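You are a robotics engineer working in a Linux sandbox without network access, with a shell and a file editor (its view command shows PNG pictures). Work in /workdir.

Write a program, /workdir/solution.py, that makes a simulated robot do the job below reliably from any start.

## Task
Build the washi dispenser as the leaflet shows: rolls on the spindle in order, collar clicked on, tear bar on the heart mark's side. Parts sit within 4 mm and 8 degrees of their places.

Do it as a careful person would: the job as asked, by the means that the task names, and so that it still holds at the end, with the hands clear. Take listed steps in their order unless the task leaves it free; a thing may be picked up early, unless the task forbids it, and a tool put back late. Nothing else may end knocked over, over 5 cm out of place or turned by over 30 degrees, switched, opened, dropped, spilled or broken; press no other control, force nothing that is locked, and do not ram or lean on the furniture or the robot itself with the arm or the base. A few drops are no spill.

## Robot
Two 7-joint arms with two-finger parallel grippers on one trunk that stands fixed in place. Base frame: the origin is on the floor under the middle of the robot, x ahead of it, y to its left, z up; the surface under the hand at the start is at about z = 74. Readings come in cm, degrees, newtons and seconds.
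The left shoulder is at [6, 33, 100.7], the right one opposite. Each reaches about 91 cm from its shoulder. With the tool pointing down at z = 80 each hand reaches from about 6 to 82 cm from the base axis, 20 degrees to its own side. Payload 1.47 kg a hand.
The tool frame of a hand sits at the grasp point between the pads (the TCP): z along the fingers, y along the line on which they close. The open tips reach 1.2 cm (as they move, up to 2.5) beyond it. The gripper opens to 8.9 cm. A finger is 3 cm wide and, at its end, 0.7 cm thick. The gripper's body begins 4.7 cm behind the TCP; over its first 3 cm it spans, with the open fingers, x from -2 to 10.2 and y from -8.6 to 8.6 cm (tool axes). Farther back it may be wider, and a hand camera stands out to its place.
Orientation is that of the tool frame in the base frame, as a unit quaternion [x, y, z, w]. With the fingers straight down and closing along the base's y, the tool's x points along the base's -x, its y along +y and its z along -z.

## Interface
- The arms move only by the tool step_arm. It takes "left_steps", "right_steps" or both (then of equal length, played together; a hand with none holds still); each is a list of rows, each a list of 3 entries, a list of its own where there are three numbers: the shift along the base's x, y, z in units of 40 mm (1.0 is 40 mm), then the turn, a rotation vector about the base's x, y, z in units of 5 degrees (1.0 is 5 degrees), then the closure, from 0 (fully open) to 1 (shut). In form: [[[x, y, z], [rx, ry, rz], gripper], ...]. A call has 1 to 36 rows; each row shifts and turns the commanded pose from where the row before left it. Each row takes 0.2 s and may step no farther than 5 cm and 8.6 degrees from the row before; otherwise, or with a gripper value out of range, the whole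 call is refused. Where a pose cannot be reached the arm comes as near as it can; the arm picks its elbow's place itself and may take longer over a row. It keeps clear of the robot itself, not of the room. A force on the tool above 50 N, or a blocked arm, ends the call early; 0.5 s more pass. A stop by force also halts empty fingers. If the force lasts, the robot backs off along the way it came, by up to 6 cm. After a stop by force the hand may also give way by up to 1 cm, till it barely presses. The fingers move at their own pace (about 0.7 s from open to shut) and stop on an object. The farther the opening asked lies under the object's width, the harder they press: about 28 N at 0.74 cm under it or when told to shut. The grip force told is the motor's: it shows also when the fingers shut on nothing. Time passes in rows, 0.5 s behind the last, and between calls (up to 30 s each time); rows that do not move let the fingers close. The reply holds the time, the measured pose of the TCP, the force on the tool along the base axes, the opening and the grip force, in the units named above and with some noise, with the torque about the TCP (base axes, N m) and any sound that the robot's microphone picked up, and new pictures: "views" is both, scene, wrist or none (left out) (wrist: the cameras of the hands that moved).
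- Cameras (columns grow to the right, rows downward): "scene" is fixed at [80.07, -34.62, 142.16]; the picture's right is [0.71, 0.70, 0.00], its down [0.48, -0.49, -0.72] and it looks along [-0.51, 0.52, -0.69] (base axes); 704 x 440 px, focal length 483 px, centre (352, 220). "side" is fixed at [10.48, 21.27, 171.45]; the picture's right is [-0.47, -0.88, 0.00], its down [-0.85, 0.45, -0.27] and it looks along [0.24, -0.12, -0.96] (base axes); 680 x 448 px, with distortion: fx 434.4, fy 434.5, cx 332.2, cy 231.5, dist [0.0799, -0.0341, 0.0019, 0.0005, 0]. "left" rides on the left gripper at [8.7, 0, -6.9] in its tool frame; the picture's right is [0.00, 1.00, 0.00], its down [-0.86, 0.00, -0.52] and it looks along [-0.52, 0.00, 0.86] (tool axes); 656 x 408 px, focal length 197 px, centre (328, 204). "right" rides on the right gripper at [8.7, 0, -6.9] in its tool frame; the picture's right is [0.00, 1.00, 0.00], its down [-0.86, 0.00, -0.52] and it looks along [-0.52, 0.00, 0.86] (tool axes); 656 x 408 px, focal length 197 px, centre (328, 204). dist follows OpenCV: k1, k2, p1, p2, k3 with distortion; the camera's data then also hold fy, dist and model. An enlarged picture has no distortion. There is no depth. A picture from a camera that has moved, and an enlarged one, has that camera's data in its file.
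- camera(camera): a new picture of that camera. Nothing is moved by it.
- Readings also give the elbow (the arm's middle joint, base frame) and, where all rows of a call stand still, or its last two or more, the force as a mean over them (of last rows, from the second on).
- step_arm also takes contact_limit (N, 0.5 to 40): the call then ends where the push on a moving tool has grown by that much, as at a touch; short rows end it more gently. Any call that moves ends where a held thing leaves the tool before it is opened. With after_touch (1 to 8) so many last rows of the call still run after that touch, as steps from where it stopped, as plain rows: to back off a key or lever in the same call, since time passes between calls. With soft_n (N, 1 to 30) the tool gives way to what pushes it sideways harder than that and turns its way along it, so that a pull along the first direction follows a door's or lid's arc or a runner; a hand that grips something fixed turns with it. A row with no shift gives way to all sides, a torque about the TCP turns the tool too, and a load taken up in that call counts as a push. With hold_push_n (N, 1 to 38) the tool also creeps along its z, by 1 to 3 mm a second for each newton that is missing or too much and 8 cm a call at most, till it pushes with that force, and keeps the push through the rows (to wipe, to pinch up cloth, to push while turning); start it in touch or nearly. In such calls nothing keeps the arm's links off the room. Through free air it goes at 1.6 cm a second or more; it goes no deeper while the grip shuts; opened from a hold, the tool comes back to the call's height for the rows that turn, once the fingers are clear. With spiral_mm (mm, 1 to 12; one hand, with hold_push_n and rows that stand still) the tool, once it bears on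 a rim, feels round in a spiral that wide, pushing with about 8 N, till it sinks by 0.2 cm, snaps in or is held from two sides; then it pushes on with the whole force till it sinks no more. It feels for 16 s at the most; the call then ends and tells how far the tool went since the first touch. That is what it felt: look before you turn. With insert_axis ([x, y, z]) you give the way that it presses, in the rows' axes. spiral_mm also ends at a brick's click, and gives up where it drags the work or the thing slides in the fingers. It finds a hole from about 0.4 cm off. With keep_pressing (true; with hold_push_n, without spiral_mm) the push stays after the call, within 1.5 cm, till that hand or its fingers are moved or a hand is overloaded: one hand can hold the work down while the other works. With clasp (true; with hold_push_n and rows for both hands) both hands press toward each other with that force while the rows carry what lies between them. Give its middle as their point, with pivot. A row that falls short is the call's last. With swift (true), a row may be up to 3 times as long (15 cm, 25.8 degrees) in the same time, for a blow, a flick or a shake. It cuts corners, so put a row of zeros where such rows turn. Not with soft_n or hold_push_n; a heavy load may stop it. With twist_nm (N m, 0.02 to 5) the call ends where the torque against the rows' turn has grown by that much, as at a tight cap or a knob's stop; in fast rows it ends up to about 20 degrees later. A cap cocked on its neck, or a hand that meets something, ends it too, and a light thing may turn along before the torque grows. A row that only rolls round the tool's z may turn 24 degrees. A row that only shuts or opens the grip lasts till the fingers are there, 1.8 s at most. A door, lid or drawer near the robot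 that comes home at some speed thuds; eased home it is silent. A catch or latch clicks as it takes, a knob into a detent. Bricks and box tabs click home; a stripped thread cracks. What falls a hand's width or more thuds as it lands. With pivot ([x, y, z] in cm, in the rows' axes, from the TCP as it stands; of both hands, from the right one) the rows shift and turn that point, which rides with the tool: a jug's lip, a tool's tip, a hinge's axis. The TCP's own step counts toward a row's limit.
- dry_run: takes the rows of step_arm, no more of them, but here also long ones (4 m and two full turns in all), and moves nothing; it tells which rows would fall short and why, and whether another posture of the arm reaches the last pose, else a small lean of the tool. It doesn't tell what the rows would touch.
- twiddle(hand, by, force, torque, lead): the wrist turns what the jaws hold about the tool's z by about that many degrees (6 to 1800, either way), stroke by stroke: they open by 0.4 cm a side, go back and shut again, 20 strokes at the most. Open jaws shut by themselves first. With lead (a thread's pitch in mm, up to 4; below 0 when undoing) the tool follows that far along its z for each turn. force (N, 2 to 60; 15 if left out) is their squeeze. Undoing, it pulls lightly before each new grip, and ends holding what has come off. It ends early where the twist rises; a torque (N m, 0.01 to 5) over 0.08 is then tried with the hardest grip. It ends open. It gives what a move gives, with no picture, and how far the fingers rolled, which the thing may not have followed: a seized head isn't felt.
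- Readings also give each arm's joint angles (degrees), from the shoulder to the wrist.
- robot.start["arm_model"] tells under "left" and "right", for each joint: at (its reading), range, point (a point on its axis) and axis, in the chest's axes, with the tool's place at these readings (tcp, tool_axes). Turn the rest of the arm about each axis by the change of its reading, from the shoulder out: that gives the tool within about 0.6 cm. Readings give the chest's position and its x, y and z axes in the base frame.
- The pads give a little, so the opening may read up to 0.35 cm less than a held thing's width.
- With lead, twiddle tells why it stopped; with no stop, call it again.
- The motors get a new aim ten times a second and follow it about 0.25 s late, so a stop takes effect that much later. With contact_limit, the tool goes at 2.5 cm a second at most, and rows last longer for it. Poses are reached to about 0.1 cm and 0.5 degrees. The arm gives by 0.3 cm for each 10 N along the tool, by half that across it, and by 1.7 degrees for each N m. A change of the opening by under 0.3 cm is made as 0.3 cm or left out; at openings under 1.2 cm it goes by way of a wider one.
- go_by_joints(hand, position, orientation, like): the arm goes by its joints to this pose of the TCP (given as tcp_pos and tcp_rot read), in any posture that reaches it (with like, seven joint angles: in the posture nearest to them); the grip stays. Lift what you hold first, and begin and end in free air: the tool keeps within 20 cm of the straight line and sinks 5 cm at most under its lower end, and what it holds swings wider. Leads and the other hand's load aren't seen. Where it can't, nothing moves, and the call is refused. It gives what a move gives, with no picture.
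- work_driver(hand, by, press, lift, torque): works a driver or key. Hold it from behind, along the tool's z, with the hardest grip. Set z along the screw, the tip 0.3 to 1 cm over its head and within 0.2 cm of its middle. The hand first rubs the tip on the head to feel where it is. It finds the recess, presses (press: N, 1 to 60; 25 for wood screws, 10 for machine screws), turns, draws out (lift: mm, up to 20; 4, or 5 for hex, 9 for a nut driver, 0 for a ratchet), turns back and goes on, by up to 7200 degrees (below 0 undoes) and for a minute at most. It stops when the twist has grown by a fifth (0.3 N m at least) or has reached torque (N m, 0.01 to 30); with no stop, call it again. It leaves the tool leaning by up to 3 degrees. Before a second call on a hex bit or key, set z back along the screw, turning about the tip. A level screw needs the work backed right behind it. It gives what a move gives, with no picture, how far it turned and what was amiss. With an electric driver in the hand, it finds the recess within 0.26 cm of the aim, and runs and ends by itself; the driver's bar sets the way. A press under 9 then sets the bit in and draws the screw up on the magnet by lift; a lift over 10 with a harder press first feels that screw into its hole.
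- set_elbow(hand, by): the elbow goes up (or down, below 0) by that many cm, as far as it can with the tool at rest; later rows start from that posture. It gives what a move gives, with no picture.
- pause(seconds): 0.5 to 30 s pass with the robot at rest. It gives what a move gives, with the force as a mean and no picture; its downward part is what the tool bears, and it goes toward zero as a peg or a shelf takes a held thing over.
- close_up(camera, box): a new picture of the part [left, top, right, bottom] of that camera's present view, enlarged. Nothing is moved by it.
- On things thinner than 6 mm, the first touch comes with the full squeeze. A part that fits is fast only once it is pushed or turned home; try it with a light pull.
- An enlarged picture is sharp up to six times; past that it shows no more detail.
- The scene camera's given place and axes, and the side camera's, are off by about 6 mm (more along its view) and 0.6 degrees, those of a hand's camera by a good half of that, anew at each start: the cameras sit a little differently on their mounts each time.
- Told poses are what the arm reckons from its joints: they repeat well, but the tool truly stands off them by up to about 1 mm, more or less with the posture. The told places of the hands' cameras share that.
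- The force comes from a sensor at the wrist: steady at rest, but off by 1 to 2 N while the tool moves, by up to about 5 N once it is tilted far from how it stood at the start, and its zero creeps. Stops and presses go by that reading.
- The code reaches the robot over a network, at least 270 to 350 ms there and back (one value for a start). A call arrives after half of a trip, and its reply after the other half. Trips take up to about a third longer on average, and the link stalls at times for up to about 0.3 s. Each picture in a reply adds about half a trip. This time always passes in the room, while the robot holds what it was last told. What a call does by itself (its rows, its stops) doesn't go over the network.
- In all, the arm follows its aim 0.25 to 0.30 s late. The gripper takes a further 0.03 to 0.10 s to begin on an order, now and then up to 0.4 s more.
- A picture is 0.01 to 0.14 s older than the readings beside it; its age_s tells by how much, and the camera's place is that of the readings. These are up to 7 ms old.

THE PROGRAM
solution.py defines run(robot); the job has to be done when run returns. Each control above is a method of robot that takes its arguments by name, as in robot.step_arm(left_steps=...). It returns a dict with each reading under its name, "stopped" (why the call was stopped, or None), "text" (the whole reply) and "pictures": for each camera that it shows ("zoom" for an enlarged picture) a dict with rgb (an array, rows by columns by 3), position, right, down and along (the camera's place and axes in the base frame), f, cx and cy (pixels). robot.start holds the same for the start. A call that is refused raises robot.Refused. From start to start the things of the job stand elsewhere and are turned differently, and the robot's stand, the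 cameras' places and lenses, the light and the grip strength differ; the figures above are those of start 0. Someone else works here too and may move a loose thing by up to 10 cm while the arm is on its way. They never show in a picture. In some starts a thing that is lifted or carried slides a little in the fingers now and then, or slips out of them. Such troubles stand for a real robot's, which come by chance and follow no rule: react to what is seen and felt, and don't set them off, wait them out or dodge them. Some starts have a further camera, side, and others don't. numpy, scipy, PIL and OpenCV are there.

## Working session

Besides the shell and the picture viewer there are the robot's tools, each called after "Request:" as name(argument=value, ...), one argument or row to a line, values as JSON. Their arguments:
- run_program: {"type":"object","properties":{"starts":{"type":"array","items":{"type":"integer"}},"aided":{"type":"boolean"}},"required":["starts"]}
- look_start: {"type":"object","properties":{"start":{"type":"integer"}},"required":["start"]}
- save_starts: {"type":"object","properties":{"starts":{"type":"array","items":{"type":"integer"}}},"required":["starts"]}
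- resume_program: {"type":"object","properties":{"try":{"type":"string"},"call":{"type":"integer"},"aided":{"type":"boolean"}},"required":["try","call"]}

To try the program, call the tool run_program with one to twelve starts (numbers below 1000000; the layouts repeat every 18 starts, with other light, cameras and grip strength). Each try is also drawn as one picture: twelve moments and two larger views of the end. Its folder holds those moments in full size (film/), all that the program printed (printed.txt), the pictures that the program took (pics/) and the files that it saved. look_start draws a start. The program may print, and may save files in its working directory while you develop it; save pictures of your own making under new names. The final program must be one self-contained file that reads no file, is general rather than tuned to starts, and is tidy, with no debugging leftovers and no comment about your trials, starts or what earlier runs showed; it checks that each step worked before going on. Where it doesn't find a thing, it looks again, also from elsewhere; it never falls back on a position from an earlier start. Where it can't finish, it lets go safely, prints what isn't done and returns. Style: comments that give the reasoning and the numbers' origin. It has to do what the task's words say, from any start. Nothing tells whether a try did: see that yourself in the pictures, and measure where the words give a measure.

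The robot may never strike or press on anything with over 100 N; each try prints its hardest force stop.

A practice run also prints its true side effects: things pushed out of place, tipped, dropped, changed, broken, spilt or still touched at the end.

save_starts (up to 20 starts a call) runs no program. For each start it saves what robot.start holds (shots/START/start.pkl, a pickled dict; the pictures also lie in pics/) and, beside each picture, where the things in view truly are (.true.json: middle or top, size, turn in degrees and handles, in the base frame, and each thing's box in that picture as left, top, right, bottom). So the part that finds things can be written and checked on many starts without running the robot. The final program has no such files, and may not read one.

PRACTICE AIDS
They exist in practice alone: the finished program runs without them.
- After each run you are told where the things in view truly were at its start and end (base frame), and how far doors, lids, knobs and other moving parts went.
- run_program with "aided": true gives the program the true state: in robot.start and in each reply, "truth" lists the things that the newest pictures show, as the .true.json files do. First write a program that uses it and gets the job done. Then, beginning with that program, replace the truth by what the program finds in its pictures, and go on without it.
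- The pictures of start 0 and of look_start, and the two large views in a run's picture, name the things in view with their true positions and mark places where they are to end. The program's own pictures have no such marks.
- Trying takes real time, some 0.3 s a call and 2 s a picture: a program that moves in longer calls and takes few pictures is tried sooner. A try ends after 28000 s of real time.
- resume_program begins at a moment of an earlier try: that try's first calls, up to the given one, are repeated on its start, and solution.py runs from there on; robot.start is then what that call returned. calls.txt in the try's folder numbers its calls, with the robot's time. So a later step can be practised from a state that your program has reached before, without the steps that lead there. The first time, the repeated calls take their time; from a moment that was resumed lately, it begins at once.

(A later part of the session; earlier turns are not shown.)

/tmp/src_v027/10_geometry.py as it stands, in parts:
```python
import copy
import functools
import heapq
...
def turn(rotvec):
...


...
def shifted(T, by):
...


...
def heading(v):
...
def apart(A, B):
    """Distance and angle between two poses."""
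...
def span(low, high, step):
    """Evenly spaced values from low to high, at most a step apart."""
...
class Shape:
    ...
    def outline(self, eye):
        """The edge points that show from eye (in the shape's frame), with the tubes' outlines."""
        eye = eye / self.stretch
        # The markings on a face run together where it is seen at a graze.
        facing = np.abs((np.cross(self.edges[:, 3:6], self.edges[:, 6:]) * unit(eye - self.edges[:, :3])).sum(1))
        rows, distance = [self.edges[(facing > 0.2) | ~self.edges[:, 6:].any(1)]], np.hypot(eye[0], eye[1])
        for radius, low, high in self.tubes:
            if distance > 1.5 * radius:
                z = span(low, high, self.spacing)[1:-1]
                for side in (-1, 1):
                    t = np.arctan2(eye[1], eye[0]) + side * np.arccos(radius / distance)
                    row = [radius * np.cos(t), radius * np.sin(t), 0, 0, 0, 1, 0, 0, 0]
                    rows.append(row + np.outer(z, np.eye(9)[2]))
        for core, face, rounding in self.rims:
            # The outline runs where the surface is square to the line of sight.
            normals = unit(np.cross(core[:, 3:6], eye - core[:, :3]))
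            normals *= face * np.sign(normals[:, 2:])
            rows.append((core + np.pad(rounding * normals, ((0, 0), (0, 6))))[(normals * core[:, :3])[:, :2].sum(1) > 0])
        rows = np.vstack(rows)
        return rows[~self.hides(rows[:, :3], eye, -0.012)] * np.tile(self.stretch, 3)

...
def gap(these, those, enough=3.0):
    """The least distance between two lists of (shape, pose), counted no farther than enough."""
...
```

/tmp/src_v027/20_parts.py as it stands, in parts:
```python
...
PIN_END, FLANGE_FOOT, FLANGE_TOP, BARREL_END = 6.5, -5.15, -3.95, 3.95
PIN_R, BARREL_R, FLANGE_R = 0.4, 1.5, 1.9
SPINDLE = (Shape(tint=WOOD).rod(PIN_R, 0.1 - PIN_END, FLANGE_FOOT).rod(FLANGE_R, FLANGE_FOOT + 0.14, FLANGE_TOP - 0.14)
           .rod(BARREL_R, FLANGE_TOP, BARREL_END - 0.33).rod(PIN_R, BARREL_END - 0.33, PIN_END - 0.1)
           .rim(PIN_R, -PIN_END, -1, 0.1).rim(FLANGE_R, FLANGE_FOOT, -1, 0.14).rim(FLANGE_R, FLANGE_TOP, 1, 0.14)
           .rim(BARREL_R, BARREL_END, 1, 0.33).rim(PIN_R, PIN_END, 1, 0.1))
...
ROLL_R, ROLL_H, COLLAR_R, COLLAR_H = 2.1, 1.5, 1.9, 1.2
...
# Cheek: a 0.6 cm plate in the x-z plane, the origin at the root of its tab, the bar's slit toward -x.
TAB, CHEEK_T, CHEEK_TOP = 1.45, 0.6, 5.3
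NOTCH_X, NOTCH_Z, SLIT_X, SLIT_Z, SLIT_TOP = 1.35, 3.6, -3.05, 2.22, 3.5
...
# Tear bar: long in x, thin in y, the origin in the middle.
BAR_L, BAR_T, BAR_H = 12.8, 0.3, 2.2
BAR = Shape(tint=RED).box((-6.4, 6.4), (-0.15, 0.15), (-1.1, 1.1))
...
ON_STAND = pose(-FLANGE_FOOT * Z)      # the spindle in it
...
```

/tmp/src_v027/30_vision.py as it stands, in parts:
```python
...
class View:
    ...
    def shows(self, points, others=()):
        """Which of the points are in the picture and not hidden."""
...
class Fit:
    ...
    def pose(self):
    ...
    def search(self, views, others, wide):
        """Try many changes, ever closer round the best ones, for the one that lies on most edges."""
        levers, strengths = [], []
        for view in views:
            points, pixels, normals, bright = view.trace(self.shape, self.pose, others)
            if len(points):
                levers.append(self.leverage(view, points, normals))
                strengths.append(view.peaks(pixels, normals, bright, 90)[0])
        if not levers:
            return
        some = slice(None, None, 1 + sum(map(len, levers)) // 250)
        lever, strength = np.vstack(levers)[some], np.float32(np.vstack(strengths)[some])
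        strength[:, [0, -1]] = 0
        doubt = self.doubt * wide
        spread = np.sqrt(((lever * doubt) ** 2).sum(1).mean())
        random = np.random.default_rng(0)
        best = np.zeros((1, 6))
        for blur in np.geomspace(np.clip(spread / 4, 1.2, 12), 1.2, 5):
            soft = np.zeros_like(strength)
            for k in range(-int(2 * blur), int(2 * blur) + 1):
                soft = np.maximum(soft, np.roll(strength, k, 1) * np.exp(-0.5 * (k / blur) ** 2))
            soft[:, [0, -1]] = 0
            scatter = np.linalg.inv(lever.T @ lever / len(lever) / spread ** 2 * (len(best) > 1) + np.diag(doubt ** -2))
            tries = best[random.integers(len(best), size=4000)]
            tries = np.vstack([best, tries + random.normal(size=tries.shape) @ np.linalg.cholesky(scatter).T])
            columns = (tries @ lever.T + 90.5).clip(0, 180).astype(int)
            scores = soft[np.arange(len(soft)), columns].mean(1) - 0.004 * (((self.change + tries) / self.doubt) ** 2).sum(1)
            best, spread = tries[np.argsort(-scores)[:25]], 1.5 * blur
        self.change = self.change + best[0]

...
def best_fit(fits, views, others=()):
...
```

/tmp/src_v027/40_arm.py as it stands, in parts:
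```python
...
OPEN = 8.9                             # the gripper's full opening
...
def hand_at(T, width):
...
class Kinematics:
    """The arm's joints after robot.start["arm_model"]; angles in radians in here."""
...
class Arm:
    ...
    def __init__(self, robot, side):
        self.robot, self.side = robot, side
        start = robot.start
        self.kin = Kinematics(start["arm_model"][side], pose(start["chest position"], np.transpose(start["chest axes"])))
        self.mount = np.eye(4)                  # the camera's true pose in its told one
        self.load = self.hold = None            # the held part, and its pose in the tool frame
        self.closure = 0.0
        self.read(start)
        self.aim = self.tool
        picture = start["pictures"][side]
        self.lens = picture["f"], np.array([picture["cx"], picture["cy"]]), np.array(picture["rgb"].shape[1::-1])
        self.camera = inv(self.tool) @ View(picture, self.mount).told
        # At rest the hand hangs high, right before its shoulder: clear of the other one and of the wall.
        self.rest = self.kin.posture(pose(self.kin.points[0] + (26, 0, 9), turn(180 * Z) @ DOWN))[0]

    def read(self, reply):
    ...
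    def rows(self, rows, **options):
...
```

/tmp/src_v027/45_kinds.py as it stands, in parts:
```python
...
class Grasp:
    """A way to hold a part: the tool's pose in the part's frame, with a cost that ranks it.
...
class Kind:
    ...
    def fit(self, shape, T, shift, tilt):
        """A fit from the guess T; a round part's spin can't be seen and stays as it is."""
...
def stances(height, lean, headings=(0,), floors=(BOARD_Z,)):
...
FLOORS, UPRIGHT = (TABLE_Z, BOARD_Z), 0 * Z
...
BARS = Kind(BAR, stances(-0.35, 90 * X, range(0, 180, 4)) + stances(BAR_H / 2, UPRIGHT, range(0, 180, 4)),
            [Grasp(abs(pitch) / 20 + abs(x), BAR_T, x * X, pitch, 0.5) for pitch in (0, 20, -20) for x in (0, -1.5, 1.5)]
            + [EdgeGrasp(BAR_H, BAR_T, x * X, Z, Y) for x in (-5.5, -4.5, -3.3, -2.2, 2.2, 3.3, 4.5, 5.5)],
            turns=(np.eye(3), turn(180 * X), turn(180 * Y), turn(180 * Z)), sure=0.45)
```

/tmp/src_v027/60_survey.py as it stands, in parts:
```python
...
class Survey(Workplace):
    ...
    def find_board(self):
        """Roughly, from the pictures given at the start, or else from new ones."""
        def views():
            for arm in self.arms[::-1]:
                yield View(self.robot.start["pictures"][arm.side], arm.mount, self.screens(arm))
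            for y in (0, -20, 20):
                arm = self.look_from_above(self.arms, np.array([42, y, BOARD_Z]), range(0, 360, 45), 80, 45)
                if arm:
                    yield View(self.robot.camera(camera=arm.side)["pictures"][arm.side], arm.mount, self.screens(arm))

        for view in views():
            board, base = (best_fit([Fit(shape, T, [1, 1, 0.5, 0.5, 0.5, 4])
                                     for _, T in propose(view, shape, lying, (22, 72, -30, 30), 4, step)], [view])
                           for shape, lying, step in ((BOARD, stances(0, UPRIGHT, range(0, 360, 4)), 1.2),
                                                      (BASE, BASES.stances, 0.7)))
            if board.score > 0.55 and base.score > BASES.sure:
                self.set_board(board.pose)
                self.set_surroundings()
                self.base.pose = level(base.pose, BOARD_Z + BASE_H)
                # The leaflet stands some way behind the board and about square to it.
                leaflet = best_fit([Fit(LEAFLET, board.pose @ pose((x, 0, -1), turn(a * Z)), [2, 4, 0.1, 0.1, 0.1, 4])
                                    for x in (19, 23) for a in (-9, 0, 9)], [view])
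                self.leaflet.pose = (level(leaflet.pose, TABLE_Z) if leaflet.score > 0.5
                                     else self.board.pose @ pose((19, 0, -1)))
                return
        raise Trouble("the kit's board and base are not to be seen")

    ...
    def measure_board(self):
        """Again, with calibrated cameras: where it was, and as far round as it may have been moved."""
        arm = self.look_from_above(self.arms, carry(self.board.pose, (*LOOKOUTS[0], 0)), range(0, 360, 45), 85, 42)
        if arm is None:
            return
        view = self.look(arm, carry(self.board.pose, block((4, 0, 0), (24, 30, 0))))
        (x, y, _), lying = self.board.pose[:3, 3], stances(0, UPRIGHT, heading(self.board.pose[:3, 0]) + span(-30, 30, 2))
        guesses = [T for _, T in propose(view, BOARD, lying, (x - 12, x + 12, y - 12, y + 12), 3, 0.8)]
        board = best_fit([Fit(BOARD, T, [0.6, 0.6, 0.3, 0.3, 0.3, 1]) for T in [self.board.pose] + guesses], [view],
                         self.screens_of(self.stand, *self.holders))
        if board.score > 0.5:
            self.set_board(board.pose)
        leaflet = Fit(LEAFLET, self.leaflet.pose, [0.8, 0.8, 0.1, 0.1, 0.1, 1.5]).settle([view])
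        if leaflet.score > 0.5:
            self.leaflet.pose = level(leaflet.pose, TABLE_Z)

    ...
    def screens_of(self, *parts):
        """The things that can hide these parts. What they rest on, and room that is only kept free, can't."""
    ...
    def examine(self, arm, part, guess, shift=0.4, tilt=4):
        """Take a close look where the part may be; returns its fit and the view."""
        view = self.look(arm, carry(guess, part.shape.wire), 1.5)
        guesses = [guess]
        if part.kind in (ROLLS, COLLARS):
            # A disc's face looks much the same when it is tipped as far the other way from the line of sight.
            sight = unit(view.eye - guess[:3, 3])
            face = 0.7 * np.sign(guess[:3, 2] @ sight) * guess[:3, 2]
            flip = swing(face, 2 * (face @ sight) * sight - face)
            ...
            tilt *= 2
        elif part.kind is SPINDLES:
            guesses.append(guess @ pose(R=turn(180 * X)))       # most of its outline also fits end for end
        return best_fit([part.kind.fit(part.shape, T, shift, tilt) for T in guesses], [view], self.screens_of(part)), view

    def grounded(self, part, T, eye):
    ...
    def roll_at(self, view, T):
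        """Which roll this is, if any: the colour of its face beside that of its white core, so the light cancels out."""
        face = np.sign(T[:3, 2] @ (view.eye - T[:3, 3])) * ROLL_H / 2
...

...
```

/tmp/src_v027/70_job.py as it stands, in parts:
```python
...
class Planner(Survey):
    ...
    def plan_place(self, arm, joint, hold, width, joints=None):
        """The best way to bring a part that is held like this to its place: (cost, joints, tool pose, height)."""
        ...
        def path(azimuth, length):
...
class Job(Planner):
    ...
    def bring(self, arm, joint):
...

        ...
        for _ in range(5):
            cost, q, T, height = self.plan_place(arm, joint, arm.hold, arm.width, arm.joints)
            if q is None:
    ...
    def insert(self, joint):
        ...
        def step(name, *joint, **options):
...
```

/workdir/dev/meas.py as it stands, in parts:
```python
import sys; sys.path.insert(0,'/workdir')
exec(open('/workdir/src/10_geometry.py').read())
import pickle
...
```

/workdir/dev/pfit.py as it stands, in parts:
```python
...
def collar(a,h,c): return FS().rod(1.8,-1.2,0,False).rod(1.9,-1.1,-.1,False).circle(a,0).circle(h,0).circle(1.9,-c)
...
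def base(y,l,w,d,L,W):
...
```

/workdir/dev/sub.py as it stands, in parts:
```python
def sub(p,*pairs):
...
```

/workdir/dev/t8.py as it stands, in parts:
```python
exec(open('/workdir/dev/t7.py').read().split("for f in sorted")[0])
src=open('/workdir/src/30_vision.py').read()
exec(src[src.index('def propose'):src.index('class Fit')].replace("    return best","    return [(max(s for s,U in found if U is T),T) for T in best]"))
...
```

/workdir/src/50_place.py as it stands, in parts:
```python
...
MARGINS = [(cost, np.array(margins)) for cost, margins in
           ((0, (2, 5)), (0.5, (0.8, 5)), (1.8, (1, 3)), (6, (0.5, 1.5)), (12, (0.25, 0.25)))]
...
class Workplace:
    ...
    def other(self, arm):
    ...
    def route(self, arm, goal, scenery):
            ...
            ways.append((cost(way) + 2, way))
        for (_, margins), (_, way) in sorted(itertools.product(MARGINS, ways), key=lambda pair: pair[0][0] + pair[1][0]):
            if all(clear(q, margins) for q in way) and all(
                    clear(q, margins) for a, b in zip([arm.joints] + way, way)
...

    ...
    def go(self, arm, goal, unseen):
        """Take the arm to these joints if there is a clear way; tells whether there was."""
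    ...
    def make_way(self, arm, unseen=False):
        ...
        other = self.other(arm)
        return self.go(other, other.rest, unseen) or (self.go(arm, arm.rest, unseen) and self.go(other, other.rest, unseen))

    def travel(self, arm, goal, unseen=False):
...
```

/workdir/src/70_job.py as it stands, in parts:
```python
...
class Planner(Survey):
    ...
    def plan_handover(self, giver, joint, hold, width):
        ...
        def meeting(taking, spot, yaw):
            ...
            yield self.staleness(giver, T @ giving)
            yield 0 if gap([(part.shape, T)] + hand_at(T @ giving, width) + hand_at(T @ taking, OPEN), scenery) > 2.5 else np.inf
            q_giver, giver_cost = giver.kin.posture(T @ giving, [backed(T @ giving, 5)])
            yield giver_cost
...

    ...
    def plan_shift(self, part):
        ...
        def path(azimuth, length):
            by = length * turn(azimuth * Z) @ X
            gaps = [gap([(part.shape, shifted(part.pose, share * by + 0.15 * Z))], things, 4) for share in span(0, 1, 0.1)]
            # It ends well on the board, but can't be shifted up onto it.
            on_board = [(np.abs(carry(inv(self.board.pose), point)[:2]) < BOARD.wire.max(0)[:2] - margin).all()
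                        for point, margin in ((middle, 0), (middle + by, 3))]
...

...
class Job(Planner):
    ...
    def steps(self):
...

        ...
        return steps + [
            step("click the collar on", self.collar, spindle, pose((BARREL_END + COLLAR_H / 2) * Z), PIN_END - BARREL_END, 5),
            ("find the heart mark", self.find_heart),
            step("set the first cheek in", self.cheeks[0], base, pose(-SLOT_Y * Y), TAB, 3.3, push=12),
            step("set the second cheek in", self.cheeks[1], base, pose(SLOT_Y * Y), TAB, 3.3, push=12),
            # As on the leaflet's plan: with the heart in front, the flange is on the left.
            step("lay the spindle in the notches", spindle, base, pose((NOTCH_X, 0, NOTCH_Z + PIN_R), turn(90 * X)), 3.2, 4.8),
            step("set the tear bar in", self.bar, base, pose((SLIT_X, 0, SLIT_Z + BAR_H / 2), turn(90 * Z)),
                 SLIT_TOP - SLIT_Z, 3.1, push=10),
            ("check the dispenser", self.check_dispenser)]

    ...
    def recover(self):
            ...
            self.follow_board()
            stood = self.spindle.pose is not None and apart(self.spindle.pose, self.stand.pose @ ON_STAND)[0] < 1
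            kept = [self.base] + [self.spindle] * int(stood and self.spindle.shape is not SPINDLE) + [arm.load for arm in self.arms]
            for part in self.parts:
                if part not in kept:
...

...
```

```bash
cd /workdir; python3 - <<'E'
import sys; sys.path.insert(0,'dev')
from sub import sub
sub('src/10_geometry.py',
"""import copy
""",
'''"""Build the washi tape dispenser as its leaflet shows.

The spindle is stood in the stand and takes the five rolls and the collar. Then the two cheeks go into the base,
the loaded spindle into their notches and the tear bar into their slits, on the side of the heart mark.

Parts are found by fitting models of their edges to the hand cameras' pictures, once those cameras have been
calibrated on the base. The joints have under a millimetre of play, so a held part is measured against its host
just before it goes in, and again after it has been let go. After a mishap all loose parts are looked for anew
and the step is repeated.
"""
import copy
''',
"""            rows.append((core + np.pad(rounding * normals, ((0, 0), (0, 6))))[(normals * core[:, :3])[:, :2].sum(1) > 0])
""",
"""            outward = (normals * core[:, :3])[:, :2].sum(1) > 0
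            rows.append((core + np.pad(rounding * normals, ((0, 0), (0, 6))))[outward])
""")
sub('src/30_vision.py',
"""            scores = soft[np.arange(len(soft)), columns].mean(1) - 0.004 * (((self.change + tries) / self.doubt) ** 2).sum(1)
""",
"""            unlikely = (((self.change + tries) / self.doubt) ** 2).sum(1)
            scores = soft[np.arange(len(soft)), columns].mean(1) - 0.004 * unlikely
""")
sub('src/40_arm.py',
"""        self.kin = Kinematics(start["arm_model"][side], pose(start["chest position"], np.transpose(start["chest axes"])))
""",
"""        chest = pose(start["chest position"], np.transpose(start["chest axes"]))
        self.kin = Kinematics(start["arm_model"][side], chest)
""")
sub('src/45_kinds.py',
"""            [Grasp(abs(pitch) / 20 + abs(x), BAR_T, x * X, pitch, 0.5) for pitch in (0, 20, -20) for x in (0, -1.5, 1.5)]
""",
"""            [Grasp(abs(pitch) / 20 + abs(x), BAR_T, x * X, pitch, 0.5)
             for pitch in (0, 20, -20) for x in (0, -1.5, 1.5)]
""")
sub('src/50_place.py',
"""        for (_, margins), (_, way) in sorted(itertools.product(MARGINS, ways), key=lambda pair: pair[0][0] + pair[1][0]):
""",
"""        for (_, margins), (_, way) in sorted(itertools.product(MARGINS, ways), key=lambda two: two[0][0] + two[1][0]):
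""",
"""        return self.go(other, other.rest, unseen) or (self.go(arm, arm.rest, unseen) and self.go(other, other.rest, unseen))
""",
"""        return self.go(other, other.rest, unseen) or all(self.go(one, one.rest, unseen) for one in (arm, other))
""")
sub('src/60_survey.py',
"""        (x, y, _), lying = self.board.pose[:3, 3], stances(0, UPRIGHT, heading(self.board.pose[:3, 0]) + span(-30, 30, 2))
""",
"""        x, y = self.board.pose[:2, 3]
        lying = stances(0, UPRIGHT, heading(self.board.pose[:3, 0]) + span(-30, 30, 2))
""",
"""        return best_fit([part.kind.fit(part.shape, T, shift, tilt) for T in guesses], [view], self.screens_of(part)), view
""",
"""        fits = [part.kind.fit(part.shape, T, shift, tilt) for T in guesses]
        return best_fit(fits, [view], self.screens_of(part)), view
""",
"""Which roll this is, if any: the colour of its face beside that of its white core, so the light cancels out.""",
"""Which roll this is, if any, by the colour of its face over that of its white core: the light cancels out.""",
"""                # The leaflet stands some way behind the board and about square to it.
""",
"""                # The leaflet stands some way behind the board and about square to it. It only has to be kept clear
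                # of, so till it has been seen, the room is left free where it would stand nearest to the board.
""")
sub('src/70_job.py',
"""            yield 0 if gap([(part.shape, T)] + hand_at(T @ giving, width) + hand_at(T @ taking, OPEN), scenery) > 2.5 else np.inf
""",
"""            together = [(part.shape, T)] + hand_at(T @ giving, width) + hand_at(T @ taking, OPEN)
            yield 0 if gap(together, scenery) > 2.5 else np.inf
""",
"""            gaps = [gap([(part.shape, shifted(part.pose, share * by + 0.15 * Z))], things, 4) for share in span(0, 1, 0.1)]
""",
"""            gaps = [gap([(part.shape, shifted(part.pose, share * by + 0.15 * Z))], things, 4)
                    for share in span(0, 1, 0.1)]
""",
"""            step("click the collar on", self.collar, spindle, pose((BARREL_END + COLLAR_H / 2) * Z), PIN_END - BARREL_END, 5),
""",
"""            step("click the collar on", self.collar, spindle, pose((BARREL_END + COLLAR_H / 2) * Z),
                 PIN_END - BARREL_END, 5),
""",
"""            step("lay the spindle in the notches", spindle, base, pose((NOTCH_X, 0, NOTCH_Z + PIN_R), turn(90 * X)), 3.2, 4.8),
""",
"""            step("lay the spindle in the notches", spindle, base, pose((NOTCH_X, 0, NOTCH_Z + PIN_R), turn(90 * X)),
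                 3.2, 4.8),
""",
"""            stood = self.spindle.pose is not None and apart(self.spindle.pose, self.stand.pose @ ON_STAND)[0] < 1
            kept = [self.base] + [self.spindle] * int(stood and self.spindle.shape is not SPINDLE) + [arm.load for arm in self.arms]
""",
"""            # Half-built things are measured whenever something is added to them.
            kept, spindle = [self.base] + [arm.load for arm in self.arms], self.spindle
            if spindle.pose is not None and spindle.shape is not SPINDLE:
                kept += [spindle] * int(apart(spindle.pose, self.stand.pose @ ON_STAND)[0] < 1)
""")
E
awk 'length>120{print FILENAME":"FNR": "length": "$0}' src/*.py; cat mk.sh; cat > dev/unused.py <<'E'
import ast,glob,re,collections
src=''.join(open(f).read() for f in sorted(glob.glob('/workdir/src/*.py')))
t=ast.parse(src)
loads=collections.Counter(n.id for n in ast.walk(t) if isinstance(n,ast.Name) and isinstance(n.ctx,ast.Load))
attrs=collections.Counter(n.attr for n in ast.walk(t) if isinstance(n,ast.Attribute) and isinstance(n.ctx,ast.Load))
for n in ast.walk(t):
    if isinstance(n,(ast.FunctionDef,ast.ClassDef)) and not loads[n.name] and not attrs[n.name] and not n.name.startswith('__'): print('def',n.name)
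    if isinstance(n,ast.Attribute) and isinstance(n.ctx,ast.Store) and not attrs[n.attr]: print('attr',n.attr)
    if isinstance(n,ast.Name) and isinstance(n.ctx,ast.Store) and not loads[n.id] and n.id!='_': print('name',n.id)
    if isinstance(n,ast.Import):
        for a in n.names:
            if not loads[a.asname or a.name]: print('import',a.name)
for f in ast.walk(t):
    if isinstance(f,ast.FunctionDef):
        l={n.id for n in ast.walk(f) if isinstance(n,ast.Name) and isinstance(n.ctx,ast.Load)}
        s={n.id for n in ast.walk(f) if isinstance(n,ast.Name) and isinstance(n.ctx,ast.Store)}|{a.arg for a in f.args.args}
        u=s-l-{'_','self'}
        if u: print(f.name,u)
E
python3 dev/unused.py
```

```text
#!/bin/bash
cd /workdir
cat src/*.py dev/tail.py > solution.py
if [ -n "$1" ]; then echo "DROP_GROUPS=$1" >> solution.py; cat dev/drop.py >> solution.py; fi
python3 -c "import ast;ast.parse(open('solution.py').read())"
def run
name CHEEK_TOP
name BAR_L
name by_edges
name by_edges
bring {'cost'}
```

```bash
cd /workdir; grep -n "CHEEK_TOP\|BAR_L" dev/tail.py dev/drop.py dev/knock.py; python3 - <<'E'
import sys; sys.path.insert(0,'dev')
from sub import sub
sub('src/20_parts.py',"TAB, CHEEK_T, CHEEK_TOP = 1.45, 0.6, 5.3","TAB, CHEEK_T = 1.45, 0.6",
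"BAR_L, BAR_T, BAR_H = 12.8, 0.3, 2.2","BAR_T, BAR_H = 0.3, 2.2")
sub('src/70_job.py',"cost, q, T, height = self.plan_place(arm, joint, arm.hold, arm.width, arm.joints)","_, q, T, height = self.plan_place(arm, joint, arm.hold, arm.width, arm.joints)")
E
python3 dev/unused.py; OMP_NUM_THREADS=1 python3 dev/t408b.py 408 1076 1164 1073 17 15 7 1015 1023 1058 1061 0 11 14; rm -rf /tmp/src_v028; cp -r src /tmp/src_v028; ./mk.sh
```

```text
def run
name by_edges
name by_edges
408 12 board [39. 12.] | right n3 room 2.2 4.6s | left n1 room 3.0 0.5s
1076 14 board [39. 12.] | right n3 room 3.0 3.7s | left n3 room -3.3 2.5s
1164 12 board [39. 12.] | right n3 room 1.0 5.8s | left n1 room 3.0 0.5s
1073 11 board [40. 12.] | right n3 room 1.0 4.9s | left n1 room 3.0 0.5s
17 17 board [49.  7.] | right n2 room -0.7 0.8s | left n1 room 3.0 0.5s
15 15 board [54. -3.] | right n2 room 0.0 0.7s | left n1 room 3.0 0.6s
7 7 board [40. -3.] | right n1 room 0.5 0.5s | left n1 room 3.0 0.5s
1015 7 board [39. -3.] | right n1 room -0.0 0.6s | left n1 room 3.0 0.5s
1023 15 board [55. -4.] | right n2 room 0.7 0.6s | left n1 room 3.0 0.6s
1058 14 board [39. 12.] | right n3 room 1.9 3.7s | left n1 room 3.0 0.4s
1061 17 board [49.  7.] | right n1 room 3.0 0.5s | left n2 room 0.0 0.7s
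0 0 board [39. 12.] | right n3 room 2.0 3.3s | left n1 room 3.0 0.3s
11 11 board [39. 12.] | right n3 room 2.6 2.0s | left n1 room 3.0 0.2s
14 14 board [40. 12.] | right n3 room 2.3 2.3s | left n1 room 3.0 0.2s
```

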